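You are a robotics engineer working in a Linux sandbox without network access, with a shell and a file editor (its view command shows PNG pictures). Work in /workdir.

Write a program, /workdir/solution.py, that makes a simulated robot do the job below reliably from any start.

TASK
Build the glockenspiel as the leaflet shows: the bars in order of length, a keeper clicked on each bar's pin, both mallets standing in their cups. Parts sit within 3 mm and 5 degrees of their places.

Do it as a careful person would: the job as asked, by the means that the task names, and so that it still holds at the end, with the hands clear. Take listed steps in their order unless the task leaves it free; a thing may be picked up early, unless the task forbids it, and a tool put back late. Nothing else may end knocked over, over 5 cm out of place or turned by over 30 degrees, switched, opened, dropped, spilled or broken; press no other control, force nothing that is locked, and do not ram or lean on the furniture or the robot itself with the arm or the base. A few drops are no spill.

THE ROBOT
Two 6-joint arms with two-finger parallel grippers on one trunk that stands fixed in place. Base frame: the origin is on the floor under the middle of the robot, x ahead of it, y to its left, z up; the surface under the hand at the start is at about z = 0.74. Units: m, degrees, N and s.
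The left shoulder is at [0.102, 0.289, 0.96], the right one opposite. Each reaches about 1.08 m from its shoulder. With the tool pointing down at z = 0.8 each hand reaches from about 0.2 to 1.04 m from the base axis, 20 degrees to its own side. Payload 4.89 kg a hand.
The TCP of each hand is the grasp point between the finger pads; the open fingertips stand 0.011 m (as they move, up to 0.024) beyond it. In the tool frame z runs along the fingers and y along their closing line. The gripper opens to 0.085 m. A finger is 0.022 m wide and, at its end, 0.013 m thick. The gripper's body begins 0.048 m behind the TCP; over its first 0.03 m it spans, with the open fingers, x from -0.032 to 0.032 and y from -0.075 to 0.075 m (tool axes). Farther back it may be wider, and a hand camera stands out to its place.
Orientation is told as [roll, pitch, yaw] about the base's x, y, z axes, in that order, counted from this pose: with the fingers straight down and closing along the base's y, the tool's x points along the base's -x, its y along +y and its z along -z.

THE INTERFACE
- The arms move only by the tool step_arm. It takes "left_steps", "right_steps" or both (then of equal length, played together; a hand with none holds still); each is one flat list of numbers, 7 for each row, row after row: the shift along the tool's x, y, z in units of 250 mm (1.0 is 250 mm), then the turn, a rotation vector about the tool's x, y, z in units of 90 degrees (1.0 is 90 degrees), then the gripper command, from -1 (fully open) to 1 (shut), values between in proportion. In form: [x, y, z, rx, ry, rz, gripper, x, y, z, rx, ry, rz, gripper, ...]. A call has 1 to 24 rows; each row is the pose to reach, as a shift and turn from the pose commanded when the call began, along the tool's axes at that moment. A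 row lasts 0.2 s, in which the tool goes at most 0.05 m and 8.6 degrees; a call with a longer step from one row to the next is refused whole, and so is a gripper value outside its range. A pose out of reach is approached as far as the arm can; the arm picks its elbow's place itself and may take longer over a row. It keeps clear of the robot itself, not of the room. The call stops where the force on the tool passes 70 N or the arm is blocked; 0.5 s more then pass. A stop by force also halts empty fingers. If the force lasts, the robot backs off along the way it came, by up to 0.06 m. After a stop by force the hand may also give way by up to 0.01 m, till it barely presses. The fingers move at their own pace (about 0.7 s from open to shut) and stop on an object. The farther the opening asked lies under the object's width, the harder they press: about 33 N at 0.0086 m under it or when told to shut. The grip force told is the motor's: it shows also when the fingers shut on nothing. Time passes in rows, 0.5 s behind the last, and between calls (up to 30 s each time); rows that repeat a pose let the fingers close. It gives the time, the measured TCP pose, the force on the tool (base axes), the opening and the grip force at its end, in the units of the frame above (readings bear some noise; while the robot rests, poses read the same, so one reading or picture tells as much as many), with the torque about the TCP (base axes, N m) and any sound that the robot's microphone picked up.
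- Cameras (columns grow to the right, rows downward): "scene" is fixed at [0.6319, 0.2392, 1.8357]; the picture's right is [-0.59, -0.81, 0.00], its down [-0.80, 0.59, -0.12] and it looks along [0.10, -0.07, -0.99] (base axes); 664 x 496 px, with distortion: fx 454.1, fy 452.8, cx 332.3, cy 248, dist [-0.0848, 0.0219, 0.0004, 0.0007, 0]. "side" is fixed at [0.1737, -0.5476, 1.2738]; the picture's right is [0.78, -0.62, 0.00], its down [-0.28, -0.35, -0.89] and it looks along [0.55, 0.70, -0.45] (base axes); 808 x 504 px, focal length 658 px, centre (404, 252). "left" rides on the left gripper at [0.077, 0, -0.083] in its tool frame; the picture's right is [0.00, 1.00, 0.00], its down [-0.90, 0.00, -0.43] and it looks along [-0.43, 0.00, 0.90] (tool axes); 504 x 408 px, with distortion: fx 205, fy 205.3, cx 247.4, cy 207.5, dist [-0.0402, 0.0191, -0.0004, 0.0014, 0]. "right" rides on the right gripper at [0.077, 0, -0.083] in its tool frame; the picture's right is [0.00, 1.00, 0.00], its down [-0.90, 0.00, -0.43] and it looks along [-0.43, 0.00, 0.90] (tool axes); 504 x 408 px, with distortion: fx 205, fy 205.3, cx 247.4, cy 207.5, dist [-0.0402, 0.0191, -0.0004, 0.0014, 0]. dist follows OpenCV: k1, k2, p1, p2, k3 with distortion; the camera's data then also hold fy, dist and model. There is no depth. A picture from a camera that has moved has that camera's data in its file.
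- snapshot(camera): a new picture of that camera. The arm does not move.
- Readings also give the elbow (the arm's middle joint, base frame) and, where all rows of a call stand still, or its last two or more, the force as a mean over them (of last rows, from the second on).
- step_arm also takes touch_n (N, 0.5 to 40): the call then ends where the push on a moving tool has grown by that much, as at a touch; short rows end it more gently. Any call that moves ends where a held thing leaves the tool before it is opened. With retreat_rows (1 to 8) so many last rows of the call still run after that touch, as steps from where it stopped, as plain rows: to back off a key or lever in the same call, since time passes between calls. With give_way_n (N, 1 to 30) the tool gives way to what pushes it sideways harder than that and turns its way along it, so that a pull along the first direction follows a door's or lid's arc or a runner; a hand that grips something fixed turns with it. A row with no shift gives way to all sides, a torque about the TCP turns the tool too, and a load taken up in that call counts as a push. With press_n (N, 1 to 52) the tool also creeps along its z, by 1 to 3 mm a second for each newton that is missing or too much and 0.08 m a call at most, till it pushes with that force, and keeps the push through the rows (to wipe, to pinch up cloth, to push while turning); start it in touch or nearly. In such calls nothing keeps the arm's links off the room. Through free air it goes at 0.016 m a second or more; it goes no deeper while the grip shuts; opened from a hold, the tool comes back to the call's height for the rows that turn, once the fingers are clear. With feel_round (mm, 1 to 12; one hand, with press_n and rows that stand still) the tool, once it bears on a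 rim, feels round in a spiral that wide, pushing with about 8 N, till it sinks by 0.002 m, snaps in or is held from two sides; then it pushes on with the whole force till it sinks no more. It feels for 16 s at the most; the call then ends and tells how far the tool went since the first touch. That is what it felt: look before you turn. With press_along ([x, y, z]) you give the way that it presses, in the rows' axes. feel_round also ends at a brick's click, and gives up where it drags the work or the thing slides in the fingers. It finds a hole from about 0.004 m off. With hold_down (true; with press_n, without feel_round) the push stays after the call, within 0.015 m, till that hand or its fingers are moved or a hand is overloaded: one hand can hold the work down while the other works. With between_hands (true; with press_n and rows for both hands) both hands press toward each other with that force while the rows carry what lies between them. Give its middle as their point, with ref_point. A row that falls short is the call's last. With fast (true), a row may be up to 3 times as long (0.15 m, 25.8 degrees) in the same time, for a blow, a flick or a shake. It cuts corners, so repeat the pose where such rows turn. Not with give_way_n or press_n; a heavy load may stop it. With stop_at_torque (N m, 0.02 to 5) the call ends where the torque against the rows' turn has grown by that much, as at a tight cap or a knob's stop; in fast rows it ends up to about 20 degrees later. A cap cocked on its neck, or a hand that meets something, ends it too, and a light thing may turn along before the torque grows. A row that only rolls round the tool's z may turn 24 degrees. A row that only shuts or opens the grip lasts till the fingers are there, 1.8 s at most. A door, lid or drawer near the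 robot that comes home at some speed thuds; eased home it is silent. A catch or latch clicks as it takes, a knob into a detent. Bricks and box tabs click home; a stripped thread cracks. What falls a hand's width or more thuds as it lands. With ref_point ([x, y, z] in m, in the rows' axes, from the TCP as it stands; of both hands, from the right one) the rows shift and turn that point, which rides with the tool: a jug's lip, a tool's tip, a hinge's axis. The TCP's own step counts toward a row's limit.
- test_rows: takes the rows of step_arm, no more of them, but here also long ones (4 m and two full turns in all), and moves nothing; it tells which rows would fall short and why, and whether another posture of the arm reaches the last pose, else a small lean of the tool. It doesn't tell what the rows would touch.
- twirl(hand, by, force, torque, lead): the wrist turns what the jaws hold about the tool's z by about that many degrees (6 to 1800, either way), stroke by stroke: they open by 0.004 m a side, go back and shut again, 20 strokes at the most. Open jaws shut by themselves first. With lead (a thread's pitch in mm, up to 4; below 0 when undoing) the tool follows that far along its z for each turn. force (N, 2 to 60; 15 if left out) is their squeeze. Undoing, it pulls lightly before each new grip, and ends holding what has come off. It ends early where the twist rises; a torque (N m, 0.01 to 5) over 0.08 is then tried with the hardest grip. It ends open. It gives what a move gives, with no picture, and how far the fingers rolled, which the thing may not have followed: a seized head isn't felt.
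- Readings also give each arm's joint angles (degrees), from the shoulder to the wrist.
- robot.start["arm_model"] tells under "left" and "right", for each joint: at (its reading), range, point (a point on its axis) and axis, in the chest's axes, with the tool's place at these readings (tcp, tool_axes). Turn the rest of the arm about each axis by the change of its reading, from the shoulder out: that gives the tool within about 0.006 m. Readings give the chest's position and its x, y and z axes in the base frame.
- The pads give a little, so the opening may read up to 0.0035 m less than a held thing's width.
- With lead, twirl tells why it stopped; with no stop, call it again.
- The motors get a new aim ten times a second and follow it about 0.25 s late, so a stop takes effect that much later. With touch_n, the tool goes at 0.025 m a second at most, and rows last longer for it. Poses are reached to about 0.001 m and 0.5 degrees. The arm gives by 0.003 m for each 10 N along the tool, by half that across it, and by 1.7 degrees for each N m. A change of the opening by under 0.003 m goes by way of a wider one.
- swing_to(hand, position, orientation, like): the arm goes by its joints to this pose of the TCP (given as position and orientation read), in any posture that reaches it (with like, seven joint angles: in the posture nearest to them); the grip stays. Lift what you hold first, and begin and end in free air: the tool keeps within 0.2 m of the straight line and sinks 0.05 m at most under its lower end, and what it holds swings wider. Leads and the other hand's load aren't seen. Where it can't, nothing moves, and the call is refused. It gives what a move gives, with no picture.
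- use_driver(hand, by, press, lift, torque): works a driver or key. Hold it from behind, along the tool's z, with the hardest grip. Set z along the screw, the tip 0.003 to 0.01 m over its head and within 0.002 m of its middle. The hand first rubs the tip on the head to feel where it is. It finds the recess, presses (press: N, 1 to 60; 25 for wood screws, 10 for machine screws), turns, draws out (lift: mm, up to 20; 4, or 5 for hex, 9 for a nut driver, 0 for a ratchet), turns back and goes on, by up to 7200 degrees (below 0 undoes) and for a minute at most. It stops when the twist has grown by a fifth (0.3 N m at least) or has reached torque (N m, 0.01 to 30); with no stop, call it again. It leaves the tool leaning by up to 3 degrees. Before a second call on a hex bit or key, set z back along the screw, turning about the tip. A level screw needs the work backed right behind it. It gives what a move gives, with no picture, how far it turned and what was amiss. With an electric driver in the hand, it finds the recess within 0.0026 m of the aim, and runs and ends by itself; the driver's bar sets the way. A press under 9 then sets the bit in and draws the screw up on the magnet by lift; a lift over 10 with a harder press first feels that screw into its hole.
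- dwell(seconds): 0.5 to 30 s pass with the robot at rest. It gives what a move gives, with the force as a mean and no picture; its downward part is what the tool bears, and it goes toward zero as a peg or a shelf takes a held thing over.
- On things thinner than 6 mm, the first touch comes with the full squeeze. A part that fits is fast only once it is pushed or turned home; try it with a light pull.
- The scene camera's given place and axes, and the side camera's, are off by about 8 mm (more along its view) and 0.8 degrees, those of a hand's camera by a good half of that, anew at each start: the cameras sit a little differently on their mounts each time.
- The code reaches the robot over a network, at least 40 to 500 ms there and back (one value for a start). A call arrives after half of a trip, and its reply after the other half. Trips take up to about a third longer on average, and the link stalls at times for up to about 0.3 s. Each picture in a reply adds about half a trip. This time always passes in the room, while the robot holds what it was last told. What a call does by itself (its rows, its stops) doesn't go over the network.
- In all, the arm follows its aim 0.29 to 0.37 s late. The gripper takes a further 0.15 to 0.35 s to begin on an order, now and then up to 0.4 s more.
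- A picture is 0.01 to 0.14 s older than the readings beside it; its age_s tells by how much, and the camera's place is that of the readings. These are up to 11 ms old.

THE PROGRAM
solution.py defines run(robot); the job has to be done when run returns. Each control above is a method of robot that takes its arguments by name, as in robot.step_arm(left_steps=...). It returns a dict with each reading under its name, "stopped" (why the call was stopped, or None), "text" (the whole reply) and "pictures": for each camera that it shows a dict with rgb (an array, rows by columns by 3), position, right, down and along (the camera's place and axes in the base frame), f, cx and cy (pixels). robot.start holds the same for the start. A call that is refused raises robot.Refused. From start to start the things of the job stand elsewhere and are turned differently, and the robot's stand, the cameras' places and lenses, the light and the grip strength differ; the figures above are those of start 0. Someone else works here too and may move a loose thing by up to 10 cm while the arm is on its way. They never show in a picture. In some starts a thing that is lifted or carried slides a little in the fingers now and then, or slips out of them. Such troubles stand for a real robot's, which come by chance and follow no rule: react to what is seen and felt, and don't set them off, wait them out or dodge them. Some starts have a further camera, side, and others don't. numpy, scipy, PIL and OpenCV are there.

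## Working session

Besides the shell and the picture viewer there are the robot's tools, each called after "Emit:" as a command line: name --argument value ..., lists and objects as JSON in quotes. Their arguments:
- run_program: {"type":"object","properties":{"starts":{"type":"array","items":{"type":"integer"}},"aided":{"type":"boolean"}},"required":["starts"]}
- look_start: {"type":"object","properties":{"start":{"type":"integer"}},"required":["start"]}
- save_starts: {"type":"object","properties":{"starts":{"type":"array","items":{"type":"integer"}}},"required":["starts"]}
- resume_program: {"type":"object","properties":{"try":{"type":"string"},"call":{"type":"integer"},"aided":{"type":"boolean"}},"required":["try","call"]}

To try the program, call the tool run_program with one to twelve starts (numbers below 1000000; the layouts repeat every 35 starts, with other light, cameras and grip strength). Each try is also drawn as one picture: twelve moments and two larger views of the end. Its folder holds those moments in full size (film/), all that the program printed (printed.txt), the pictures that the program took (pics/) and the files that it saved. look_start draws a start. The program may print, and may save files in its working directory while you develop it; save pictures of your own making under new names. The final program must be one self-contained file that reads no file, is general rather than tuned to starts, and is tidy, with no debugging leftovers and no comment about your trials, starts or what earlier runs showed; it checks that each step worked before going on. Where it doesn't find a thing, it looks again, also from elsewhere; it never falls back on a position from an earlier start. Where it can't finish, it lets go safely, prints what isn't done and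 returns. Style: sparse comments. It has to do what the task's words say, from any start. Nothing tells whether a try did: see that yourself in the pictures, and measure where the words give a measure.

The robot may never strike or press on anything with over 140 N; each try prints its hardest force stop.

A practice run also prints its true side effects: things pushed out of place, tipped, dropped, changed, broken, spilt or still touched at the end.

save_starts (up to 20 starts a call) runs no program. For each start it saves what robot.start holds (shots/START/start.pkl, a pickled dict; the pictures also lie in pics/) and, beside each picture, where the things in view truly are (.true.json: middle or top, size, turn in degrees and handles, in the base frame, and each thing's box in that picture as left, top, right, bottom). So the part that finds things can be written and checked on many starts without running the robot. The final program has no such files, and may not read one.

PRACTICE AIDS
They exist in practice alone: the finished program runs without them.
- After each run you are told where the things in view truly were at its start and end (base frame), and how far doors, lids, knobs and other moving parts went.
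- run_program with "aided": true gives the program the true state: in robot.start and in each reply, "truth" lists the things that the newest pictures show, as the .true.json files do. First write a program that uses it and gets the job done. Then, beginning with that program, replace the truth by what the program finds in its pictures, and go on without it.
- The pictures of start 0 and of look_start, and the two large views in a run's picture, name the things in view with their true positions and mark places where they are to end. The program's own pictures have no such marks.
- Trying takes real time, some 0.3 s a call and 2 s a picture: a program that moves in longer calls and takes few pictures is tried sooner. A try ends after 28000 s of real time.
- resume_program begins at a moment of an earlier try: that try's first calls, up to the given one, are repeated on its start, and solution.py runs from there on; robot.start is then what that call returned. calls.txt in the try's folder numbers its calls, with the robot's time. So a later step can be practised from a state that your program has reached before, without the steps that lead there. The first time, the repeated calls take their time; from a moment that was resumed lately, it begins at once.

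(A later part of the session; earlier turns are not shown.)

```bash
cd /workdir && cat src/c_view.py src/d_fit.py src/d_search.py
```

```text
# ---------------------------------------------------------------- pictures

# Hue, its tolerance, range of saturation, range of brightness; all relative to the grey mat.
COLOURS = {
    "red": (0, 6, 0.28, 2, 0.5, 9), "orange": (22, 7, 0.3, 2, 1.15, 9), "yellow": (48, 6, 0.4, 2, 0.7, 9),
    "green": (122, 16, 0.16, 2, 0.35, 9), "teal": (182, 12, 0.25, 2, 0.5, 9), "blue": (228, 12, 0.25, 2, 0.45, 9),
    "purple": (280, 14, 0.2, 2, 0.45, 9), "white": (0, 180, -1, 0.13, 1.55, 99), "grey": (0, 180, -1, 0.07, 0.55, 9),
    "pale": (0, 180, -1, 0.17, 0.5, 9), "black": (0, 180, -1, 0.2, 0.01, 0.48), "brown": (18, 6, 0.2, 0.56, 0.3, 1.05),
    "straw": (45, 5, 0.33, 0.6, 0.7, 9),
}


def within(x, low, high, soft):
    return np.exp(-(np.maximum(np.maximum(low - x, x - high), 0) / soft) ** 2)


class View:
    """One picture; `mount` corrects the camera's given pose."""

    def __init__(self, picture, mount=Pose(), grey=(150, 150, 150), tool=None, fingers=()):
        self.rgb = np.asarray(picture["rgb"], np.float32)
        axes = np.column_stack([picture["right"], picture["down"], picture["along"]])
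        self.given = Pose(picture["position"], Rotation.from_matrix(axes).as_matrix())
        self.focal = np.array([picture["f"], picture.get("fy", picture["f"])], float)
        self.centre = np.array([picture["cx"], picture["cy"]], float)
        self.lens = np.array(picture.get("dist", np.zeros(5)), float)
        self.size = np.array(self.rgb.shape[1::-1])
        self.tool, self.fingers = tool, fingers
        self.adjust(mount, grey)

    def adjust(self, mount, grey):
        self.mount, self.grey, self.maps = mount, np.array(grey, np.float32), {}
        blind = np.zeros(self.rgb.shape[:2], np.uint8)
        for box in self.fingers:
            hull = cv2.convexHull(np.round(self.project(self.tool(box.corners()))).astype(np.int32))
            cv2.fillConvexPoly(blind, hull, 1)
        self.blind = cv2.dilate(blind, np.ones((5, 5), np.uint8))

    @property
    def pose(self):
        return self.given @ self.mount

    def pixels(self, local):
        z = np.maximum(local[..., 2], 1e-4)
        x, y = np.clip(local[..., 0] / z, -2, 2), np.clip(local[..., 1] / z, -2, 2)
        k1, k2, p1, p2, k3 = self.lens
        r2 = x * x + y * y
        g = 1 + r2 * (k1 + r2 * (k2 + r2 * k3))
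        bent = [x * g + 2 * p1 * x * y + p2 * (r2 + 2 * x * x), y * g + p1 * (r2 + 2 * y * y) + 2 * p2 * x * y]
        return np.stack(bent, -1) * self.focal + self.centre

    def project(self, points):
        return self.pixels(self.pose.inv()(points))

    def rays(self, pixels):
        K = np.array([[self.focal[0], 0, self.centre[0]], [0, self.focal[1], self.centre[1]], [0, 0, 1]])
        xy = cv2.undistortPoints(np.array(pixels, float).reshape(-1, 1, 2), K, self.lens)[:, 0]
        return unit(np.c_[xy, np.ones(len(xy))] @ self.pose.R.T)

    def on_plane(self, pixels, z):
        rays, eye = self.rays(pixels), self.pose.p
        return eye + rays * ((z - eye[2]) / np.minimum(rays[:, 2], -1e-3))[:, None]

    def colours(self, pixels, image=None):
        image = self.rgb if image is None else image
        xy = np.asarray(pixels, np.float32).reshape(-1, 2)
        padded = np.resize(xy, (len(xy) // 512 + 1, 512, 2))
        out = cv2.remap(image, padded, None, cv2.INTER_LINEAR, borderMode=cv2.BORDER_REPLICATE)
        return out.reshape(-1, *image.shape[2:])[:len(xy)].reshape(np.shape(pixels)[:-1] + image.shape[2:])

    def shows(self, pixels, margin=3):
        inside = ((pixels > margin) & (pixels < self.size - 1 - margin)).all(-1)
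        i = np.clip(np.round(pixels), 0, self.size - 1).astype(int)
        return inside & (self.blind[i[..., 1], i[..., 0]] == 0)

    def likeness(self, colour):
        """Per pixel: how well it has that colour, and whether it shows the room at all."""
        if colour not in self.maps:
            r, g, b = cv2.split(cv2.GaussianBlur(self.rgb, (0, 0), 0.7) / self.grey)
            u, v, bright = r - (g + b) / 2, 0.866 * (g - b), np.maximum(np.maximum(r, g), b) + 0.01
            hue, off, dull, vivid, dark, light = COLOURS[colour]
            like = within(wrap(np.degrees(np.arctan2(v, u)) - hue), -off, off, 5)
            like *= within(np.hypot(u, v) / bright, dull, vivid, 0.07)
            if colour == "white":  # told from grey by its surroundings, which share its light
                grey = like * (bright > 0.55) + 1e-3
                bright = (bright * cv2.blur(grey, (121, 121)) / cv2.blur(grey * bright, (121, 121))) ** 2.5
            like *= within(np.log(bright), np.log(dark), np.log(light), 0.2)
            seen = np.pad(self.blind[1:-1, 1:-1] == 0, 1)
            self.maps[colour] = np.dstack([like * seen, seen]).astype(np.float32)
        return self.maps[colour]


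def mat_grey(views):
    """The commonest dull colour on the table."""
    floor = np.mgrid[0.55:0.95:0.005, -0.35:0.45:0.005, MAT_Z:MAT_Z + 0.001].reshape(3, -1).T
    colours = np.vstack([v.colours(px[v.shows(px)]) for v in views for px in [v.project(floor)]]) + 1
    tint = np.log(colours[:, [0, 2]] / colours[:, [1]])
    dull = (np.abs(tint[:, 0] - tint[:, 1]) < 0.33) & (np.abs(tint).max(1) < 0.22) & (colours[:, 1] > 60)
    tint, colours = tint[dull], colours[dull]
    trials = tint[::len(tint) // 200 + 1]
    near = np.linalg.norm(trials[:, None] - tint, axis=2) < 0.025
    return np.median(colours[near[near.sum(1).argmax()]], axis=0)


# ---------------------------------------------------------------- fitting shapes to pictures

class Box:
    def __init__(self, low, high, pose=Pose(), scale=MM):
        self.low, self.high = np.minimum(low, high) * scale, np.maximum(low, high) * scale
        self.pose = pose

    def placed(self, pose):
        return Box(self.low, self.high, pose @ self.pose, 1.0)

    def corners(self):
        return self.pose(list(itertools.product(*zip(self.low, self.high))))

    def distance(self, point):
        local = self.pose.inv()(point)
        return np.linalg.norm(local - np.clip(local, self.low, self.high), axis=-1)

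    def covers(self, points, margin=0.0):
        """Which points lie over or under the box."""
        local = self.pose.inv()(points)[..., :2]
        return ((local > self.low[:2] - margin) & (local < self.high[:2] + margin)).all(-1)

    def entry(self, eye, ways):
        """After how many lengths each way from the eye enters the box."""
        origin, ways = self.pose.inv()(eye), ways @ self.pose.R + 1e-9
        a, b = (self.low - origin) / ways, (self.high - origin) / ways
        enter, leave = np.minimum(a, b).max(1), np.maximum(a, b).min(1)
        return np.where((enter < leave) & (leave > 0), enter, np.inf)

    def hides(self, eye, points):
        return self.entry(eye, points - eye) < 1 - MM / np.linalg.norm(points - eye, axis=1)


class Solids:
    """Many boxes, for clearance checks."""

    def __init__(self, boxes):
        self.middle = np.array([box.pose((box.low + box.high) / 2) for box in boxes])
        self.axes = np.array([box.pose.R.T for box in boxes])
        self.half = np.array([(box.high - box.low) / 2 for box in boxes])
        self.corners = np.vstack([box.corners() for box in boxes])

    def lowest(self, pose):
        return pose(self.corners)[:, 2].min()

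    def gap(self, pose, other, far=0.04):
        """The least distance from these boxes, carried to a pose, to the other ones."""
        offset = other.middle - pose(self.middle)[:, None]
        rough = np.abs(np.einsum("jab,ijb->ija", other.axes, offset)) - other.half
        i, j = np.nonzero(rough.max(2) < np.linalg.norm(self.half, axis=1)[:, None] + far)
        A, B = self.axes[i] @ pose.R.T, other.axes[j]
        tests = np.hstack([A, B, unit(np.cross(A[:, :, None], B[:, None]) + 1e-7).reshape(-1, 9, 3)])
        width = lambda axes, half: (np.abs(tests @ axes.transpose(0, 2, 1)) * half[:, None]).sum(2)
        apart = np.abs((tests * offset[i, j][:, None]).sum(2)) - width(A, self.half[i]) - width(B, other.half[j])
        return float(apart.max(1).min(initial=far))


class Shape:
    """Solids that hide things, and the edges of a part that a picture can show. Sizes in mm."""

    def __init__(self, dark=False, blurred=False):
        self.solids, self.edges, self.rounds = [], [], []
        self.dark, self.blurred = dark, blurred

    def line(self, a, b, out, drop=0.0, n=None):
        """The edge of an upper face; `out` points away from the face, `drop` is the wall under it."""
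        a, b = np.array(a, float), np.array(b, float)
        n = n or int(np.clip(dist(a, b) / 3, 4, 26))
        trim = 1.8 / dist(a, b)
        for s in np.linspace(trim, 1 - trim, n):
            self.edges.append([*(a + s * (b - a)) * MM, *unit(b - a), *out, 0, 0, -drop * MM])
        return self

    def block(self, x0, x1, y0, y1, z0, z1, sides="xXyY"):
        self.solids.append(Box([x0, y0, z0], [x1, y1, z1]))
        lines = {"x": ([x0, y0, z1], [x0, y1, z1], [-1, 0, 0]), "X": ([x1, y0, z1], [x1, y1, z1], [1, 0, 0]),
                 "y": ([x0, y0, z1], [x1, y0, z1], [0, -1, 0]), "Y": ([x0, y1, z1], [x1, y1, z1], [0, 1, 0])}
        for side in sides:
            self.line(*lines[side], drop=z1 - z0)
        return self

    def ring(self, x, y, z, radius, n=16):
        for t in np.arange(n) * 2 * np.pi / n:
            c, s = np.cos(t), np.sin(t)
            self.edges.append([(x + radius * c) * MM, (y + radius * s) * MM, z * MM, -s, c, 0, c, s, 0, 0, 0, 0])
        return self

    def rod(self, a, b, radius, n):
        """The two sides of a round rod."""
        a, b = np.array(a, float) * MM, np.array(b, float) * MM

        def outline(eye):
            axis, centres = unit(b - a), np.linspace(a, b, n)
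            toward = (eye - a) - axis * ((eye - a) @ axis)
            k = min(radius * MM / dist(toward), 0.9)
            outs = [k * unit(toward) + s * np.sqrt(1 - k * k) * unit(np.cross(axis, toward)) for s in (1, -1)]
            return np.vstack([np.c_[centres + radius * MM * out, np.tile([*axis, *out, 0, 0, 0], (n, 1))] for out in outs])
        self.rounds.append(outline)
        return self

    def ball(self, centre, radius, toward=(0, 0, 1), spread=180, n=20):
        """The outline of a ball, within `spread` degrees of a direction."""
        centre = np.array(centre, float) * MM

        def outline(eye):
            w = unit(eye - centre)
            u = unit(np.cross(w, np.cross(toward, w) + 1e-9))
            t = np.radians(spread) * ((np.arange(n) + 0.5) / n * 2 - 1)[:, None]
            radial, k = u * np.cos(t) + np.cross(w, u) * np.sin(t), radius * MM / dist(eye, centre)
            out = k * w + np.sqrt(1 - k * k) * radial
            return np.c_[centre + radius * MM * out, np.cross(w, radial), out, np.zeros((n, 3))]
        self.rounds.append(outline)
        return self

    def hull(self, points, n):
        """The outline of the convex body round these points."""
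        points = np.array(points, float) * MM
        middle = points.mean(0)

        def outline(eye):
            w = unit(middle - eye)
            u = unit(np.cross(w, [0.6, 0.8, 0.01]))
            rays = points - eye
            seen = rays @ np.c_[u, np.cross(w, u)] / (rays @ w)[:, None]
            order = cv2.convexHull(np.float32(1000 * seen), returnPoints=False)[:, 0]
            order = np.r_[order, order[0]]
            way = np.r_[0, np.cumsum(np.linalg.norm(np.diff(seen[order], axis=0), axis=1))]
            at = (np.arange(n) + 0.5) / n * way[-1]
            k = np.searchsorted(way, at) - 1
            side = points[order[k + 1]] - points[order[k]]
            P = points[order[k]] + side * ((at - way[k]) / (way[k + 1] - way[k]))[:, None]
            out = unit(np.cross(side, P - eye))
            return np.c_[P, unit(side), out * np.sign((out * (P - middle)).sum(1))[:, None], np.zeros((n, 3))]
        self.rounds.append(outline)
        return self

    def cuboid(self, box):
        """The edges of that face of a box which shows most."""
        half, middle, axes = (box.high - box.low) / 2, (box.high + box.low) / 2, np.eye(3)

        def outline(eye):
            k, rows = np.argmax(np.abs(eye - middle) / half), []
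            face = np.sign(eye - middle)[k] * half[k] * axes[k]
            for (i, j), s in itertools.product(itertools.permutations({0, 1, 2} - {k}), (1, -1)):
                t = np.linspace(-1, 1, int(np.clip(half[j] / MM, 3, 26)))[:, None] * (half[j] - 1.8 * MM)
                points = middle + face + s * half[i] * axes[i] + t * axes[j]
                rows.append(np.c_[points, np.tile([*axes[j], *(s * axes[i]), *(-2 * face)], (len(t), 1))])
            return np.vstack(rows)
        self.rounds.append(outline)
        self.solids.append(box)
        return self

    def include(self, other, pose):
        def outline(eye):
            return other.outline(pose.inv()(eye)) @ np.kron(np.eye(4), pose.R.T) + np.r_[pose.p, np.zeros(9)]
        self.rounds.append(outline)
        self.solids += [box.placed(pose) for box in other.solids]
        return self

    def outline(self, eye):
        """Rows of point, tangent, outward direction and the way down the wall."""
        return np.vstack([np.reshape(self.edges, (-1, 12))] + [make(eye) for make in self.rounds])


class Match:
    """Where one picture shows the edges of a shape that lies near a pose."""

    def __init__(self, view, shape, pose, reach, hiding=()):
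        self.view = view
        local = view.pose.inv() @ pose
        eye = local.inv().p
        rows = shape.outline(eye)
        P, tangent, out, drop = rows[:, :3], rows[:, 3:6], rows[:, 6:9], rows[:, 9:]
        pixel = view.pixels(local(P))
        along = unit(view.pixels(local(P + 0.2 * MM * tangent)) - pixel)
        normal = along[:, ::-1] * [1, -1]
        normal *= np.sign(((view.pixels(local(P + 0.2 * MM * out)) - pixel) * normal).sum(1) + 1e-12)[:, None]
        wall = ((view.pixels(local(P + drop)) - pixel) * normal).sum(1)
        narrow = (wall > 0.6) & (wall < 3.5)
        keep = view.shows(pixel) & (local(P)[:, 2] > 0.03) & (shape.blurred | ~narrow)
        keep &= ~drop.any(1) | ((unit(P - eye) * unit(drop)).sum(1) > 0.2)
        for box in shape.solids:
            keep &= ~box.hides(eye, P)
        both = pose(np.vstack([P, P + 2 * MM * out]))
        for box in hiding:
            keep &= ~box.hides(view.pose.p, both).reshape(2, -1).any(0)
        self.index = np.flatnonzero(keep)
        self.points, self.normal, pixel, along = P[keep], normal[keep], pixel[keep], along[keep]
        brighter = np.where(narrow & (wall > 1.3), -1, shape.dark)[keep]
        self.offset, self.strength = self.search(pixel, along, reach, brighter)
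        self.target = (pixel * self.normal).sum(1) + self.offset
        self.weight = np.clip(self.strength / 0.08, 0, 1) * (self.strength > 0.025)

    def search(self, pixel, along, reach, brighter):
        """The nearest strong edges; `brighter` is 1 or -1 where their outer side is known to be brighter or darker."""
        if not len(pixel):
            return np.zeros(0), np.zeros(0)
        t = np.arange(-reach - 1.5, reach + 1.51, 0.5)
        line = pixel[:, None] + t[None, :, None] * self.normal[:, None]
        profile = sum(self.view.colours(line + s * along[:, None]) for s in (-0.8, 0, 0.8)) / 3
        step, t = profile[:, 3:] - profile[:, :-3], t[3:] - 0.75
        mean = unit(profile[:, 3:] + profile[:, :-3] + 20)
        shade = (step * mean).sum(-1)
        change = np.sqrt(shade ** 2 + 4 * np.maximum((step ** 2).sum(-1) - shade ** 2, 0))
        change = np.where(brighter[:, None] == 0, change, np.maximum(brighter[:, None] * shade, 0))
        peak = (change[:, 1:-1] >= change[:, :-2]) & (change[:, 1:-1] >= change[:, 2:])
        score = peak * np.sqrt(change[:, 1:-1]) * np.exp(-0.7 * (t[1:-1] / reach) ** 2)
        row, i = np.arange(len(pixel)), score.argmax(1) + 1
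        a, b, c = change[row, i - 1], change[row, i], change[row, i + 1]
        shift = np.clip(0.25 * (c - a) / np.maximum(2 * b - a - c, 1e-6), -0.3, 0.3)
        level = np.linalg.norm(profile[row, i + 1], axis=-1) + 50
        return t[i] + shift, (b - 0.5 * change.min(1)) / level * peak[row, i - 1]

    def errors(self, pose, mount=None):
        camera = self.view.given @ (mount or self.view.mount)
        return (self.view.pixels((camera.inv() @ pose)(self.points)) * self.normal).sum(1) - self.target


def robust_solve(errors, weights, spread, scale, x=None):
    """Least squares without the outliers; x stays within about `spread` of zero. Gives x and its doubt."""
    free, doubt = np.flatnonzero(spread), np.zeros(len(spread))
    x, prior = np.zeros(len(spread)) if x is None else x.copy(), 1 / spread[free] ** 2
    for i in range(4):
        e = errors(x)
        if i % 2 == 0:
            J = np.column_stack([(errors(x + 1e-5 * (np.arange(len(x)) == k)) - e) / 1e-5 for k in free])
        w = weights / (1 + (e / (scale * (2.0 if i == 0 else 1.0))) ** 2) ** 2
        H = J.T @ (J * w[:, None]) + np.diag(prior)
        x[free] -= np.linalg.solve(H, J.T @ (w * e) + prior * x[free])
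    doubt[free] = np.sqrt(np.diag(np.linalg.inv(H)))
    return x, doubt


def freedom(x=0.0, y=0.0, z=0.0, rx=0.0, ry=0.0, rz=0.0):
    return np.r_[np.array([x, y, z]) * MM, np.radians([rx, ry, rz])]


LYING = freedom(x=10, y=10, rz=6)
LOOSE = freedom(10, 10, 10, 12, 8, 6)
NARROW, WIDE = (3, 2, 1.5), (6, 3, 2, 1.5)  # how far edges are sought, in pixels, round by round


class Fit:
    """The pose of a shape in some pictures, and the share of its edges that were found."""

    def __init__(self, shape, start, views, spread=LYING, reaches=WIDE, hiding=(), pivot=None):
        pivot = pivot or flat(*start.p, start.yaw)
        x, rest = np.zeros(6), pivot.inv() @ start
        for reach in reaches:
            matches = [Match(view, shape, pivot.nudged(x) @ rest, reach, hiding) for view in views]
            weights = np.concatenate([m.weight for m in matches])

            def errors(step):
                pose = pivot.nudged(step) @ rest
                return np.concatenate([m.errors(pose) for m in matches])
            x, self.doubt = robust_solve(errors, weights, spread, 0.35 * reach, x)
        left = errors(x)
        self.pose, self.change, self.count = pivot.nudged(x) @ rest, x, len(left)
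        self.share = float((weights * (np.abs(left) < 0.7)).sum() / (len(left) + 3))
        self.closeness = float((weights / (1 + (left / 0.4) ** 2)).sum() / (len(left) + 3))


def best_fit(shape, starts, views, spread, hiding=(), searches=(NARROW, WIDE)):
    fits = [Fit(shape, start, views, spread, reaches, hiding) for start in starts for reaches in searches]
    return max(fits, key=lambda fit: fit.closeness)


# ---------------------------------------------------------------- searching pictures by colour

def grid(xs, ys, z):
    return np.array([[x, y, z] for x in xs for y in ys], float)


def border(x0, x1, y0, y1, z, nx, ny):
    """Points along the four sides of a rectangle."""
    xs, ys = np.linspace(x0, x1, nx + 2)[1:-1], np.linspace(y0, y1, ny + 2)[1:-1]
    return np.vstack([grid(xs, [y0, y1], z), grid([x0, x1], ys, z)])


class Pattern:
    """Groups of colour, weight and points (mm) at which a thing has, or must not have, that colour."""

    def __init__(self, *groups, rolls=False):
        self.rolls = rolls
        self.groups = [(colour, weight, np.array(points, float) * MM) for colour, weight, points in groups]
        self.random = np.random.default_rng(0)

    def scores(self, p, R, views):
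        facing = [np.clip((unit(v.pose.p - p) * R[:, :, 2]).sum(1) / 0.3, 0, 1)[:, None, None] for v in views]
        total = 0.0
        for colour, weight, points in self.groups:
            world = p[:, None] + points @ R.transpose(0, 2, 1)
            shown = sum(f * v.colours(v.project(world), v.likeness(colour)) for f, v in zip(facing, views))
            total = total + weight * ((shown[..., 0] + 0.015) / (shown[..., 1] + 0.05)).mean(1)
        return total

    def score(self, pose, views):
        return float(self.scores(pose.p[None], pose.R[None], views)[0])

    def climb(self, poses, views, spread, rounds=14, tries=12):
        """Improves each pose by random steps; gives (score, pose), the best first."""
        p, R = np.array([pose.p for pose in poses]), np.array([pose.R for pose in poses])
        rows = np.arange(len(p))
        for size in np.geomspace(1.0, 0.1, rounds):
            x = self.random.normal(size=(len(p), tries, 6)) * spread * size
            x[:, 0] = 0
            moved = p[:, None] + x[..., :3] @ R.transpose(0, 2, 1)
            turned = R[:, None] @ Rotation.from_rotvec(x[..., 3:].reshape(-1, 3)).as_matrix().reshape(-1, tries, 3, 3)
            scores = self.scores(moved.reshape(-1, 3), turned.reshape(-1, 3, 3), views).reshape(-1, tries)
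            best = scores.argmax(1)
            p, R, top = moved[rows, best], turned[rows, best], scores[rows, best]
        return [(top[i], Pose(p[i], R[i])) for i in np.argsort(-top)]

    def best(self, p, R, views, spread, count=6):
        """The best few distinct poses that grow from these seeds."""
        seeds, result = np.argsort(-self.scores(p, R, views))[:40], []
        for score, pose in self.climb([Pose(p[i], R[i]) for i in seeds], views, spread):
            if all(dist(pose.p, other.p) > 0.015 or pose.turn_to(other) > 20 for _, other in result):
                result.append((score, pose))
        return result[:count]

    def around(self, views, guess, dx, dy, turn):
        """Searches near a pose."""
        x = self.random.uniform(-1, 1, (4000, 3)) * [dx, dy, np.radians(turn)]
        R = guess.R @ Rotation.from_rotvec(x[:, 2:] * UP).as_matrix()
        return self.best(guess(x * [1, 1, 0]), R, views, LYING)

    def search(self, views, region, height=None, taken=()):
        """Searches where a region shows the first colour, but not in the boxes that are taken.

        The thing lies level at the height, or anyhow if none is given."""
        colour, _, points = self.groups[0]
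        spots = region.pose(self.random.uniform(region.low, region.high, (60000 if height else 150000, 3)))
        spots[:, 2] = height + points[:, 2].mean() if height else self.random.uniform(TABLE_Z, MAT_Z + 0.07, len(spots))
        found, seen = sum(v.colours(v.project(spots), v.likeness(colour)) for v in views).T
        chance = (found / (seen + (0.05 if height else 0.5))).astype(float) ** 3 + 1e-9
        for box in taken:
            chance[box.covers(spots, 4 * MM) & (box.distance(spots) < 0.012)] = 1e-12
        spots = self.random.choice(spots, 3000 if height else 6000, p=chance / chance.sum())

        # Two spots on a long thing tell its direction.
        count, long = len(spots), np.ptp(points, axis=0) * [1, 1, 0]
        ways = spots[self.random.integers(count, size=(count, 30))] - spots[:, None]
        way = unit(ways[np.arange(count), np.abs(np.linalg.norm(ways, axis=2) - 0.45 * dist(long)).argmin(1)])
        yaw = np.arctan2(way[:, 1], way[:, 0]) - np.pi / 2 * (long[1] > long[0])
        yaw[::3] = self.random.uniform(-np.pi, np.pi, len(yaw[::3]))
        roll = self.random.choice(np.radians([0, 0, 0, 40, -40, 85, -85]), count) * (not height and self.rolls)
        R = Rotation.from_euler("ZYX", np.c_[yaw, -np.arcsin(way[:, 2]), roll]).as_matrix()
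        R[1::2] = R[1::2] @ about(UP, 180)
        p = spots - np.einsum("nij,nj->ni", R, self.random.choice(points, count))
        p[:, 2] = height or p[:, 2]
        return self.best(p, R, views, LYING if height else LOOSE)
```

```bash
cd /workdir && cat src/e_parts.py src/f_find.py
```

```text
# ---------------------------------------------------------------- the hand and the kit (sizes in mm)

def fingertip(width):
    """How far the fingertips stand beyond the TCP."""
    return 0.011 + np.sqrt(0.0575 ** 2 - (width / 2 - 0.0055) ** 2) - 0.0439


def finger_boxes(width, opening=0.0):
    """The room that the fingers take while they go from `opening` to `width`."""
    inner, outer, t = width / 2 / MM, max(width, opening) / 2 / MM, fingertip(width) / MM
    boxes = [Box([-20, -42, -103], [20, 42, -48])]
    for s in (1, -1):
        boxes += [Box([-11, s * inner, t - 38], [11, s * (outer + 13), t]),
                  Box([-14, s * inner, t - 58], [14, s * (outer + 31), t - 40]),
                  Box([-18, s * min(inner, 20), -70], [18, s * (outer + 14), t - 40]),
                  Box([-17, s * 58, -92], [17, s * 77, -32])]
    return boxes


def hand_boxes(width, opening=0.0):
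    return finger_boxes(width, opening) + [Box([-39, -39, -200], [39, 39, -100]), Box([-58, -19, -122], [-37, 19, -78]),
                                           Box([58, -19, -118], [102, 19, -68]), Box([-55, -55, -300], [55, 55, -200])]


TABLE_Z, MAT_Z = 0.740, 0.752
NOTES = ["red", "orange", "yellow", "green", "teal", "blue", "purple", "white"]
BAR_LENGTH = 170 * 2 ** (-np.array([0, 2, 4, 5, 7, 9, 11, 12]) / 24)
BAR_HOLE = np.linspace(46.9, 33.2, 8)
PITCH = 33.06
PINS = {"red": (3.5 - np.arange(8)) * PITCH, "green": (4 - np.arange(9)) * PITCH}
PIN_TOP, BAR_TOP, KEEPER_SEAT = {"red": 29, "green": 21}, 19.5, 28.0  # above the rails' undersides
RAIL_SEATS = [flat(40.05 * MM, 0, 30 * MM, 90 - 3.41), flat(-40.05 * MM, 0, 30 * MM, 90 + 3.41)]
CUPS = np.array([[30, -181, 36], [-30, -181, 36]]) * MM


class Part:
    """A thing's outline, colours and bulk, and where it was last seen."""

    def __init__(self, name, shape, pattern, bulk, height, turns=(0,), middle=(0, 0, 0)):
        self.name, self.shape, self.pattern, self.bulk = name, shape, pattern, shape.solids + bulk
        self.height, self.turns, self.middle = height, turns, np.array(middle) * MM
        self.colour = pattern and pattern.groups[0][0]
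        self.pose, self.fitted, self.astray = None, False, False

    def boxes(self, pose=None):
        pose = pose or self.pose
        return [box.placed(pose) for box in self.bulk] if pose else []

    def edges(self):
        return self.shape

    def turned(self, pose, degrees, axis=UP):
        return pose @ Pose(self.middle, about(axis, degrees)) @ Pose(-self.middle)

    def slid(self, pose):
        """Poses that look much alike: little tells where a rail lies along its length, or which edge is the basket's rim."""
        way = AHEAD if self.name.endswith("rail") else 1.5 * LEFT if self.name == "basket" else None
        return [pose] if way is None else [pose @ Pose(way * slide * MM) for slide in range(-16, 17, 4)]


class Stick(Part):
    """A part that is long in x. `rough` is its outline however it lies; `section` is its width and height in the middle."""

    def __init__(self, *arguments, rough, middle, section, length):
        super().__init__(*arguments, middle=middle)
        self.rough, self.section, self.length = rough, section, length * MM

    def edges(self):
        return self.shape if self.pose.tilt < 30 else self.rough

    def roll(self):
        return float(np.degrees(np.arctan2(self.pose.R[2, 1], self.pose.R[2, 2])))

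    def rolled(self, pose, degrees):
        return self.turned(pose, degrees, AHEAD)


def barrel(*rings):
    """Points on circles, given as place along x and radius."""
    t = np.linspace(0, 2 * np.pi, 40, endpoint=False)
    return np.vstack([np.c_[np.full(len(t), x), r * np.cos(t), r * np.sin(t)] for x, r in rings])


def rim(z, corner, *sizes):
    shape = Shape()
    for (x, y), s in itertools.product(sizes, (1, -1)):
        shape.line([s * x, corner - y, z], [s * x, y - corner, z], [s, 0, 0])
        shape.line([corner - x, s * y, z], [x - corner, s * y, z], [0, s, 0])
    return shape


def make_mat():
    pattern = Pattern(("grey", 1, border(-168, 168, -368, 368, 0, 6, 10)),
                      ("grey", -1, border(-187, 187, -387, 387, -6, 6, 10)))
    return Part("mat", rim(0, 4, (175, 375)), pattern, [Box([-175, -375, -12], [175, 375, 0])], MAT_Z)


def make_basket():
    pattern = Pattern(("pale", 1, border(-220, 220, -140, 140, 58, 10, 5)),
                      ("pale", -1, border(-234, 234, -154, 154, 59, 10, 5)))
    bulk = [Box([-228, -145.5, 0], [228, 145.5, 61]), Box([-190, -110, 0], [190, 110, 75])]
    return Part("basket", rim(60, 35, (222, 142), (225, 145)), pattern, bulk, TABLE_Z)


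def make_leaflet():
    """A tent card; the origin is the middle of its front foot."""
    face = Pose(R=about([0, 1, 0], 24.5))
    shape = Shape().line([0, -210, 0], [0, 210, 0], [-1, 0, 0])
    for s in (1, -1):
        shape.line([0, s * 210, 0], face([0, s * 210, 120]), [0, s, 0])
    edge = lambda side, foot: face(np.vstack([grid([0], np.linspace(-195, 195, 10), foot)]
                                             + [grid([0], [-side, side], z) for z in (15, 40, 70, 100)]))
    outside = np.vstack([grid([-9], np.linspace(-195, 195, 10), 0), edge(222, 0)[10:]])
    bulk = [Box([0, -211, 0], [60, 211, 300], face), Box([50, -211, 0], [250, 211, 100])]
    return Part("leaflet", shape, Pattern(("pale", 1, edge(202, 10)), ("pale", -1, outside)), bulk, TABLE_Z)


def make_frame():
    shape, bulk = Shape().block(-66, 66, -200, -162, 0, 8, "xXy"), [Box([-60, -140, 0], [60, 140, 5])]
    for s in (1, -1):
        shape.block(-65.9, 65.9, *sorted([s * 134.4, s * 161.8]), 0, 29.7)
        shape.block(*sorted([s * 58.2, s * 65.9]), -134, 134, 0, 26.4, "xX")
        shape.ring(s * 30, -181, 36, 12, 20).ring(s * 30, -181, 36, 8)
        shape.solids.append(Box([s * 30 - 9, -190, 0], [s * 30 + 9, -172, 35.5]))
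        bulk.append(Box([s * 30 - 11, -192, 0], [s * 30 + 11, -170, 36]))
        bulk += [Box([s * 144, -3, 0], [s * 150, 3, 10], seat) for seat in RAIL_SEATS]
    inside = np.vstack([grid([-60, 60], np.linspace(-150, 154, 8), 26), grid([-15, 15], [-150, 154], 30),
                        grid([-58, 0, 58], [-192], 8)])
    outside = np.vstack([grid([-76, 76], np.linspace(-180, 150, 8), 12), grid([-40, 0, 40], [-210, 174], 12)])
    return Part("frame", shape, Pattern(("brown", 1, inside), ("brown", -1, outside)), bulk, MAT_Z, (0, 180), (0, -19, 0))


def make_rail(colour):
    shape = Shape().block(-157.9, 157.9, -7.9, 7.9, 0, 11.7).block(-137.3, 137.3, -5.8, 5.8, 13, 13.01)
    shape.ring(147.3, 0, 11.7, 3.6).ring(-147.3, 0, 11.7, 3.6)
    rough = Shape(blurred=True).cuboid(shape.solids[0]).block(-137.3, 137.3, -5.8, 5.8, 13, 13.01)
    bulk, top = [], PIN_TOP[colour]
    for x in PINS[colour]:
        for outline in (shape, rough):
            outline.rod([x, 0, 15], [x, 0, top - 4], 2, top // 8)
        bulk.append(Box([x - 2, -2, 12], [x + 2, 2, top]))
    along = np.linspace(-132, 132, 12)
    pattern = Pattern((colour, 1, grid(along, [-2.5, 2.5], 13)), (colour, -0.7, grid(along[::2], [-11, 11], 13)),
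                      (colour, -0.3, grid([-150, -142, 142, 150], [0], 13)), rolls=True)
    return Stick(colour + " rail", shape, pattern, bulk, MAT_Z,
                 rough=rough, middle=(0, 0, 6.3), section=(16, 12.6), length=316)


def make_bar(i):
    """The origin is in the middle of the lettered face, the hole toward +x."""
    half = BAR_LENGTH[i] / 2
    shape = Shape().block(0.15 - half, half - 0.15, -12.95, 12.95, -6, 0).ring(BAR_HOLE[i], 0, 0, 2.85)
    pattern = Pattern((NOTES[i], 1, grid(np.linspace(5 - half, half - 5, 7), [-9, 9], 0)),
                      (NOTES[i], -1, border(-half - 6, half + 6, -18, 18, 0, 5, 2)), rolls=True)
    return Stick(NOTES[i] + " bar", shape, pattern, [], MAT_Z + 15 * MM, (0, 180),
                 rough=Shape(blurred=True).cuboid(shape.solids[0]), middle=(0, 0, -3), section=(26, 6), length=2 * half)


def make_mallet():
    """The origin is the end of the handle, +x toward the ball."""
    shape = Shape().hull(barrel((0, 4.2), (2, 5.9), (59.5, 5.9), (61.5, 4.2)), 56)
    shape.rod([88, 0, 0], [145, 0, 0], 3.4, 8).ball([190.6, 0, 0], 10.7, (1, 0, 0), 140)
    pattern = Pattern(("black", 0.6, grid(np.linspace(5, 57, 6), [-2.5, 2.5], 0)),
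                      ("black", -0.6, border(-9, 72, -12, 12, 0, 4, 1)),
                      ("straw", 0.4, grid([186, 195], [-4, 4], 0)), ("straw", -0.4, border(174, 207, -17, 17, 0, 1, 1)))
    bulk = [Box([0, -6, -6], [62, 6, 6]), Box([62, -3.5, -3.5], [180, 3.5, 3.5]), Box([180, -10, -10], [202, 10, 10])]
    return Stick("mallet", shape, pattern, bulk, MAT_Z + 15.5 * MM,
                 rough=shape, middle=(105, 0, 0), section=(7, 7), length=210)


class Keeper(Part):
    """The origin is its middle; its closed end leans from +z toward +x by `tilt`."""
    POINTS = barrel((-6, 6.5), (4.4, 6.5), (6, 5))

    def __init__(self, tilt, pose):
        self.tries, self.urgent = 0, False
        self.rest(tilt, pose)

    def rest(self, tilt, pose):
        body = Pose(R=about([0, 1, 0], tilt - 90))
        self.tilt, self.axis, self.points = tilt, body.R[:, 0], body(self.POINTS) * MM
        bulk = [Box([-6, -5.6, -5.6], [6, 5.6, 5.6], body)]
        super().__init__("keeper", Shape(dark=True).hull(self.points / MM, 32), None, bulk, -self.points[:, 2].min())
        self.pose = pose


# ---------------------------------------------------------------- finding things

def shown(shape, pose, view):
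    """The share of a shape's outline that lies in the picture."""
    return view.shows(view.project(pose(shape.outline(pose.inv()(view.pose.p))[:, :3]))).mean()


def calibrate(views, landmarks):
    """Sets the views' mount so that parts lying on the mat look right in all of them; False if that fails."""
    shapes, poses, pairs = [], [], []
    for part, rough in landmarks:
        starts = [(v, part.pattern.climb([rough] * 4, [v], LYING, 8)[0][1])
                  for v in views if shown(part.shape, rough, v) > 0.6]
        options = [[(v, Fit(part.shape, part.turned(pose, turn), [v], freedom(8, 8, 12, 1, 1, 4))) for v, pose in starts]
                   for turn in part.turns]
        fits = [(v, f) for v, f in max(options, key=lambda o: sum(f.share for _, f in o)) if f.share > 0.65]
        if fits:
            pairs += [(len(poses), Match(v, part.shape, f.pose, 1.5)) for v, f in fits]
            shapes.append(part.shape)
            poses.append(flat(*fits[0][1].pose.p[:2], part.height, fits[0][1].pose.yaw))
    if not pairs:
        return False
    mount, spread = views[0].mount, np.r_[freedom(10, 10, 10, 1, 1, 1), np.tile(LYING, len(poses))]

    def errors(x):
        camera, moved = mount.nudged(x), [pose.nudged(step) for pose, step in zip(poses, x[6:].reshape(-1, 6))]
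        return np.concatenate([m.errors(moved[k], camera) for k, m in pairs])

    for scale, reach in ((8, 0), (2, 0), (0.7, 0), (1.5, 5), (0.8, 3), (0.4, 2), (0.3, 1.5)):
        if reach:
            pairs = [(k, Match(v, shapes[k], pose, reach)) for k, pose in enumerate(poses) for v in views
                     if shown(shapes[k], pose, v) > 0.3]
        weights = np.concatenate([m.weight for _, m in pairs])
        x, doubt = robust_solve(errors, weights, spread, scale)
        misfit = np.median(np.abs(errors(x))[weights > 0.3])
        mount, poses = mount.nudged(x), [pose.nudged(step) for pose, step in zip(poses, x[6:].reshape(-1, 6))]
        for view in views:
            view.mount = mount
    calibrate.info = (len(pairs), misfit, doubt[:6], list(zip(shapes, poses)))
    return misfit < 0.4 and doubt[:3].max() < 0.7 * MM


def best_views(shape, pose, views, count=3):
    worth = [shown(shape, pose, v) / dist(v.pose.p, pose.p) ** 2 for v in views]
    return [views[i] for i in np.argsort(worth)[::-1][:count] if worth[i] > 0]


def contrast(spots, view):
    """The brightness of keeper-sized spots against that round them."""
    w = unit(view.pose.p - spots.mean(0))
    u, t = unit(np.cross(w, [0.6, 0.8, 0.01])), np.linspace(0, 2 * np.pi, 12, endpoint=False)[:, None]
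    circle = u * np.cos(t) + np.cross(w, u) * np.sin(t)
    inner, outer = (view.colours(view.project(spots[:, None] + r * MM * circle)).max(-1) + 2 for r in (5, 11))
    return inner.mean(1) / outer.mean(1)


def hole_doubt(middle, axis, views, hiding):
    """How much a dark hole, or none, in the end that shows speaks against the closed end being toward `axis`."""
    u, t = unit(np.cross(axis, [0.6, 0.8, 0.01])), np.linspace(0, 2 * np.pi, 10, endpoint=False)[:, None]
    circle, total = u * np.cos(t) + np.cross(axis, u) * np.sin(t), 0.0
    for view in views:
        facing = axis @ unit(view.pose.p - middle)
        end = middle + np.sign(facing) * 5.5 * MM * axis
        if abs(facing) > 0.5 and not any(box.hides(view.pose.p, end[None])[0] for box in hiding):
            hole, face = (view.colours(view.project(end + r * MM * circle)).mean(1) + 3 for r in (1.2, 4.2))
            wrong = np.sign(facing) * (0.88 - hole.mean() / np.median(face))
            total += np.clip(2 * wrong, 0, 0.2) * min(1.0, (abs(facing) - 0.5) / 0.25)
    return total / len(views)


def lettering(bar, pose, views, hiding):
    """The share of the letter's place that stands out from the bar's colour; nan if no picture shows it."""
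    x = 15 - bar.length / MM / 2
    steps = np.linspace(-5.5, 5.5, 9)
    points, shares = pose(np.vstack([grid(x + steps, steps, 0), grid(x + steps, [-9.5, 9.5], 0)]) * MM), []
    for view in views:
        pixels = view.project(points)
        if (unit(view.pose.p - points[40]) @ pose.R[:, 2] > 0.3 and view.shows(pixels).all()
                and not any(box.hides(view.pose.p, points).any() for box in hiding)):
            colours = view.colours(pixels)
            ground = np.median(colours[81:], axis=0)
            shares.append((np.abs(colours[:81] - ground).max(1) > 0.16 * ground.max() + 8).mean())
    return np.median(shares) if shares else np.nan


TABLE = Box([0.45, -0.6, 0], [1.15, 0.75, TABLE_Z], scale=1)


class Room:
    """What is known to stand on the table."""

    def __init__(self):
        self.mat, self.basket, self.leaflet, self.frame = make_mat(), make_basket(), make_leaflet(), make_frame()
        self.rails = [make_rail("red"), make_rail("green")]
        self.bars = [make_bar(i) for i in range(8)]
        self.mallets = [make_mallet(), make_mallet()]
        self.keepers, self.racks, self.shadows = [], [], []

    def things(self):
        return [self.mat, self.basket, self.leaflet, self.frame, *self.rails, *self.bars, *self.mallets, *self.keepers]

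    def boxes(self, *without):
        return [box for thing in self.things() if thing not in without for box in thing.boxes()] + self.racks

    def solids(self, *without):
        """All but the mat and the table; whatever unknown stands beside the mat counts as a low block."""
        mat = self.mat.pose or flat(0, 0, 0)
        unknown = [Box([-250, -900, -12], [400, -425, 45], mat), Box([-250, 400, -12], [400, 900, 60], mat)]
        return Solids(self.boxes(self.mat, *without) + unknown[:1 if self.basket.pose else 2])

    def ground(self):
        return Solids(self.mat.boxes() + [TABLE])

    def near(self, point, radius, *without):
        """The boxes that come within `radius` of a point."""
        boxes = self.boxes(*without)
        return [box for box in boxes if box.distance(point) < radius]

    def surface(self, point, height=MAT_Z + 0.052):
        """The point of the highest thing under a place."""
        top = np.r_[point[:2], height]
        depths = [box.entry(top, -UP[None])[0] for box in self.boxes(self.leaflet, *self.keepers)]
        return top - UP * np.clip(min(depths), 0, top[2] - TABLE_Z)

    def note_racks(self):
        bars = [bar.pose for bar in self.bars if bar.pose and abs(bar.pose.p[2] - bar.height) < 2 * MM]
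        for pose in bars:
            reach = 57 if any(dist(pose([0, 0.057, 0]), other.p) < 0.01 for other in bars) else 21
            self.racks += [Box([s * 31, -21, -15], [s * 49, reach, -6], pose) for s in (1, -1)]
        for mallet in self.mallets:
            if mallet.pose and abs(mallet.pose.p[2] - mallet.height) < 2 * MM:
                self.racks += [Box([x - 5, -8, -15], [x + 5, 8, 2], mallet.pose) for x in (75, 162)]

    def hiding(self, part, *without):
        return self.near(part.pose.p, 0.25, part, self.mat, *without)

    def refit(self, part, views, spread=LYING, hiding=(), finely=False):
        """Corrects a part's pose; False if the pictures show that it is not there."""
        starts, searches = ([part.pose], [NARROW]) if finely else (part.slid(part.pose), [NARROW, WIDE])
        fit = best_fit(part.edges(), starts, views, spread, self.hiding(part) + list(hiding), searches)
        if fit.share > 0.5:
            part.pose = fit.pose
        part.fit = fit
        return fit.share > 0.5 or fit.count < 10

    def recheck(self, part, view):
        """Corrects a lying part's pose from one picture; False if the part has gone."""
        if not isinstance(part, Keeper):
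            return self.refit(part, [view])
        return self.refit(part, [view], freedom(3, 3), self.mat.boxes()) or (self.blackness(part.pose.p, [view]) < 0.6).all()

    def rests(self, part, pose):
        """Whether a part in that pose would touch something without sinking into it."""
        things = Solids(self.boxes(part) + [TABLE])
        return -7 * MM < Solids(part.shape.solids or part.bulk).gap(pose, things) < 11 * MM

    def choose(self, part, options, views, loose=False):
        """Takes the rough pose that the edges and colours bear out best; False if there is none."""
        shape, turns, spread = (part.rough, [0], LOOSE) if loose else (part.shape, part.turns, LYING)
        best = (0.7 if part is self.basket else 0.95 if loose else 1.1, None)
        for score, rough in options:
            if score < 0.3 or best[0] > 1.6:
                continue
            good = best_views(shape, rough, views, 4)
            for turn, reaches in itertools.product(turns, [NARROW, (8, 5, *NARROW)]):
                fit = best_fit(shape, part.slid(part.turned(rough, turn)), good, spread, searches=[reaches])
                value = fit.share + part.pattern.score(fit.pose, good)
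                if value > best[0] and fit.share > 0.35 and (not loose or self.rests(part, fit.pose)):
                    best = (value, fit.pose)
        part.pose, part.value = best[1], best[0]
        return part.pose is not None

    def locate(self, part, views, region=TABLE, loose=False):
        """Searches the pictures for a part, lying as it came or (loose) anyhow."""
        alike = [t for t in self.things() if t.pose and t is not part and t.colour == part.colour]
        taken = [box for thing in [*alike, self.basket, self.leaflet] for box in thing.boxes()]
        options = [o for height in [part.height, None][:1 + loose] for o in part.pattern.search(views, region, height, taken)]
        options = [o for o in options if all(not same(o[1], t.pose, 0.012, 180) for t in alike if t.name == part.name)]
        return self.choose(part, options, views, loose)

    def settle(self, part, views):
        """Finds from close pictures just how a loose part lies; False if it is not there."""
        hiding, start = self.hiding(part), part.pose
        rolls = (0, 20, -20, 45, -45, 90) if part in self.bars else (0, 30, -30) if part in self.rails else (0,)
        start = best_fit(part.rough, part.slid(start), views, LOOSE, hiding, [NARROW]).pose
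        fits = [best_fit(part.rough, [part.rolled(start, roll)], views, LOOSE, hiding) for roll in rolls]
        fit = max(fits, key=lambda f: f.closeness + 0.3 * part.pattern.score(f.pose, views) * (part in self.rails))
        part.fit = fit
        if fit.share < 0.45:
            return False
        part.pose = fit.pose
        if part in self.mallets or (part in self.bars and part.pose.tilt > 90):
            part.pose = part.rolled(part.pose, -part.roll() if part in self.mallets else 180)
        if part.pose.tilt < 30:
            starts = [part.turned(part.pose, turn) for turn in part.turns]
            part.pose = best_fit(part.shape, starts, views, LOOSE / 3, hiding, [NARROW]).pose
        if part in self.bars:
            options = [part.rolled(part.turned(part.pose, turn), roll) for turn in (0, 180) for roll in (0, 180)]
            marks = [lettering(part, pose, views, hiding) for pose in options]
            part.marks = marks
            part.pose = options[np.nanargmax(marks)] if np.nanmax([*marks, 0]) > 0.08 else options[1]
        if part not in self.mallets and abs(part.pose.R[2, 0]) < 0.02 and abs(wrap(part.roll(), 90)) < 5:
            level = about(UP, part.pose.yaw) @ about(AHEAD, 90 * round(part.roll() / 90))
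            part.pose = Pose(part.pose(part.middle), level) @ Pose(-part.middle)
        under = Solids(part.boxes()).lowest(Pose())
        for floor in (TABLE_Z, MAT_Z, MAT_Z + 9 * MM):
            part.pose = part.pose.raised((floor - under) * (abs(floor - under) < 1.8 * MM))
        return True

    def locate_mat(self, views):
        kit = np.vstack([box.corners() for part in [self.frame, *self.bars] for box in part.boxes()])
        guess = flat(*(kit.min(0) + kit.max(0))[:2] / 2, MAT_Z)
        return self.choose(self.mat, self.mat.pattern.around(views, guess, 0.06, 0.12, 6), views)

    def locate_beside(self, thing, views):
        """The basket stands to the left of the mat and the leaflet behind it."""
        x, y, *spread = (0.05, 0.55, 0.08, 0.06, 8) if thing is self.basket else (0.25, 0, 0.06, 0.25, 14)
        guess = (self.mat.pose @ flat(x, y, 0)).at_height(TABLE_Z)
        return self.choose(thing, thing.pattern.around(views, guess, *spread), views)

    def dark_spots(self, view):
        """Where a picture shows black patches of a keeper's size."""
        bright = cv2.GaussianBlur((view.rgb / view.grey).max(2), (0, 0), 0.7)
        pixels, areas = [], []
        for level in (0.14, 0.19, 0.25, 0.32, 0.41, 0.52, 0.65):
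            _, labels, stats, middles = cv2.connectedComponentsWithStats(np.uint8(bright < level))
            for k, (x, y, w, h, area) in enumerate(stats):
                if k and 14 < area < 2500 and area > 0.45 * w * h and max(w, h) < 2.8 * min(w, h) and min(x, y) > 5:
                    window = np.s_[y - 5:y + h + 5, x - 5:x + w + 5]
                    away = cv2.distanceTransform(np.uint8(labels[window] != k), cv2.DIST_L2, 3)
                    around = np.median(bright[window][(away > 2.5) & (away < 5)])
                    if np.median(bright[window][away == 0]) < 0.58 * around and 0.45 < level / around < 0.8:
                        pixels.append(middles[k])
                        areas.append(area)
        if not pixels:
            return []
        pixels, eye = np.array(pixels), view.pose.p
        rays = view.rays(pixels)
        depth = (TABLE_Z - eye[2]) / np.minimum(rays[:, 2], -1e-3)
        ruled_out = ~view.shows(pixels) | (rays[:, 2] > -0.45)
        for thing in self.things():
            for box in [] if thing in self.keepers else thing.boxes():
                entry = box.entry(eye, rays)
                depth = np.minimum(depth, entry)
                if thing in (self.basket, self.leaflet, *self.mallets):
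                    ruled_out |= np.isfinite(entry)
        depth += 6 * MM / np.minimum(rays[:, 2], -0.1)
        du, dv = (view.rays(pixels + step) - rays for step in np.eye(2))
        size = areas * np.linalg.norm(np.cross(du, dv), axis=1) * (depth / MM) ** 2
        spots = eye + rays * depth[:, None]
        local = self.mat.pose.inv()(spots)
        inside = (np.abs(local[:, 1]) < 0.42) & (local[:, 0] ** 2 < 0.4 ** 2) & (spots[:, 0] > self.mat.pose.p[0] - 0.21)
        return list(spots[inside & ~ruled_out & (size > 90) & (size < 420)])

    def blackness(self, spot, views):
        """For each picture with a free sight of a spot: its brightness and tint against the brightness round it."""
        boxes, result = [box for box in self.near(spot, 0.15, *self.keepers) if box.distance(spot) > 3 * MM], []
        t = np.linspace(0, 2 * np.pi, 12, endpoint=False)[:, None]
        for view in views:
            w = unit(view.pose.p - spot)
            u = unit(np.cross(w, [0.6, 0.8, 0.01]))
            circle = u * np.cos(t) + np.cross(w, u) * np.sin(t)
            pixels = view.project(spot + np.vstack([4 * MM * circle, 12 * MM * circle]))
            if view.shows(pixels[:12]).all() and w[2] > 0.5 and not any(b.hides(view.pose.p, spot[None])[0] for b in boxes):
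                colours = view.colours(pixels) / view.grey
                own = np.median(colours[:12], axis=0)
                result.append((own.max() + 2 * max(0.0, np.ptp(own) - 0.03)) / np.median(colours[12:].max(1)))
        return np.array(result)

    def spot_keepers(self, views, anywhere=False):
        """Forgets loose keepers that these pictures show to be gone, and adds new ones."""
        def plausible(spot, otherwise):
            dark = self.blackness(spot, views) < 0.66
            return dark.mean() >= 0.5 if len(dark) else otherwise
        self.keepers = [k for k in self.keepers if k.fitted or plausible(k.pose.p, True)]
        found = [(dist(spot, view.pose.p) / unit(view.pose.p - spot)[2] ** 2, spot, unit(view.pose.p - spot))
                 for view in views for spot in self.dark_spots(view)]
        shady = self.boxes(self.mat, self.basket, self.leaflet, *self.keepers)
        for _, spot, way in sorted(found, key=lambda f: f[0]):
            known = any(dist(k.pose.p, spot) < 0.03 and dist(np.cross(k.pose.p - spot, way)) < 9 * MM for k in self.keepers)
            shade = not anywhere and any(box.covers(spot, 4 * MM) for box in shady)
            shade |= any(dist(np.cross(dark - spot, way)) < 9 * MM for dark in [*self.frame.pose(CUPS), *self.shadows])
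            if not known and not shade and plausible(spot, False):
                self.keepers.append(Keeper(0, Pose(spot)))

    def examine(self, keeper, views):
        """Finds from close pictures where and how a keeper lies; False if it is not there."""
        steps = np.arange(-4, 5) * 2 * MM
        spots = keeper.pose.p + np.array(list(itertools.product(steps, steps, 1.5 * steps)))
        spots = spots[spots[:, 2] > TABLE_Z + 3 * MM]
        shade = sum(np.log(contrast(spots, view)) for view in views) / len(views)
        middle = spots[(shade + 10 * np.linalg.norm(spots - keeper.pose.p, axis=1)).argmin()]
        hiding, options = self.near(middle, 0.1, keeper), []
        for tilt, yaw in [(0, 0), (180, 0), *itertools.product((45, 90, 135), range(0, 360, 45))]:
            trial = Keeper(tilt, None)
            fit = Fit(trial.shape, flat(*middle, yaw), views, freedom(3, 3, 3, rz=20 * (tilt % 180 > 0)), (4, 2.5, 1.5), hiding)
            doubt = hole_doubt(fit.pose.p, fit.pose.R @ trial.axis, views, hiding)
            options.append((fit.closeness - doubt - 0.08 * (tilt % 90 > 0), tilt, fit))
        keeper.options = sorted(options, key=lambda o: -o[0])
        _, tilt, fit = keeper.options[0]
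        if fit.share + fit.closeness < 1.13 or shade.min() > -0.35 or min(self.blackness(fit.pose.p, views), default=0) > 0.7:
            return False
        keeper.rest(tilt, fit.pose)
        for floor, slack in ((self.surface(fit.pose.p, fit.pose.p[2])[2], 5.5), (TABLE_Z, 2.5), (MAT_Z, 2.5)):
            if abs(fit.pose.p[2] - floor - keeper.height) < slack * MM and (tilt % 90 == 0 or slack < 5):
                keeper.pose = Fit(keeper.shape, fit.pose.at_height(floor + keeper.height), views, freedom(2, 2), NARROW, hiding).pose
        return True
```

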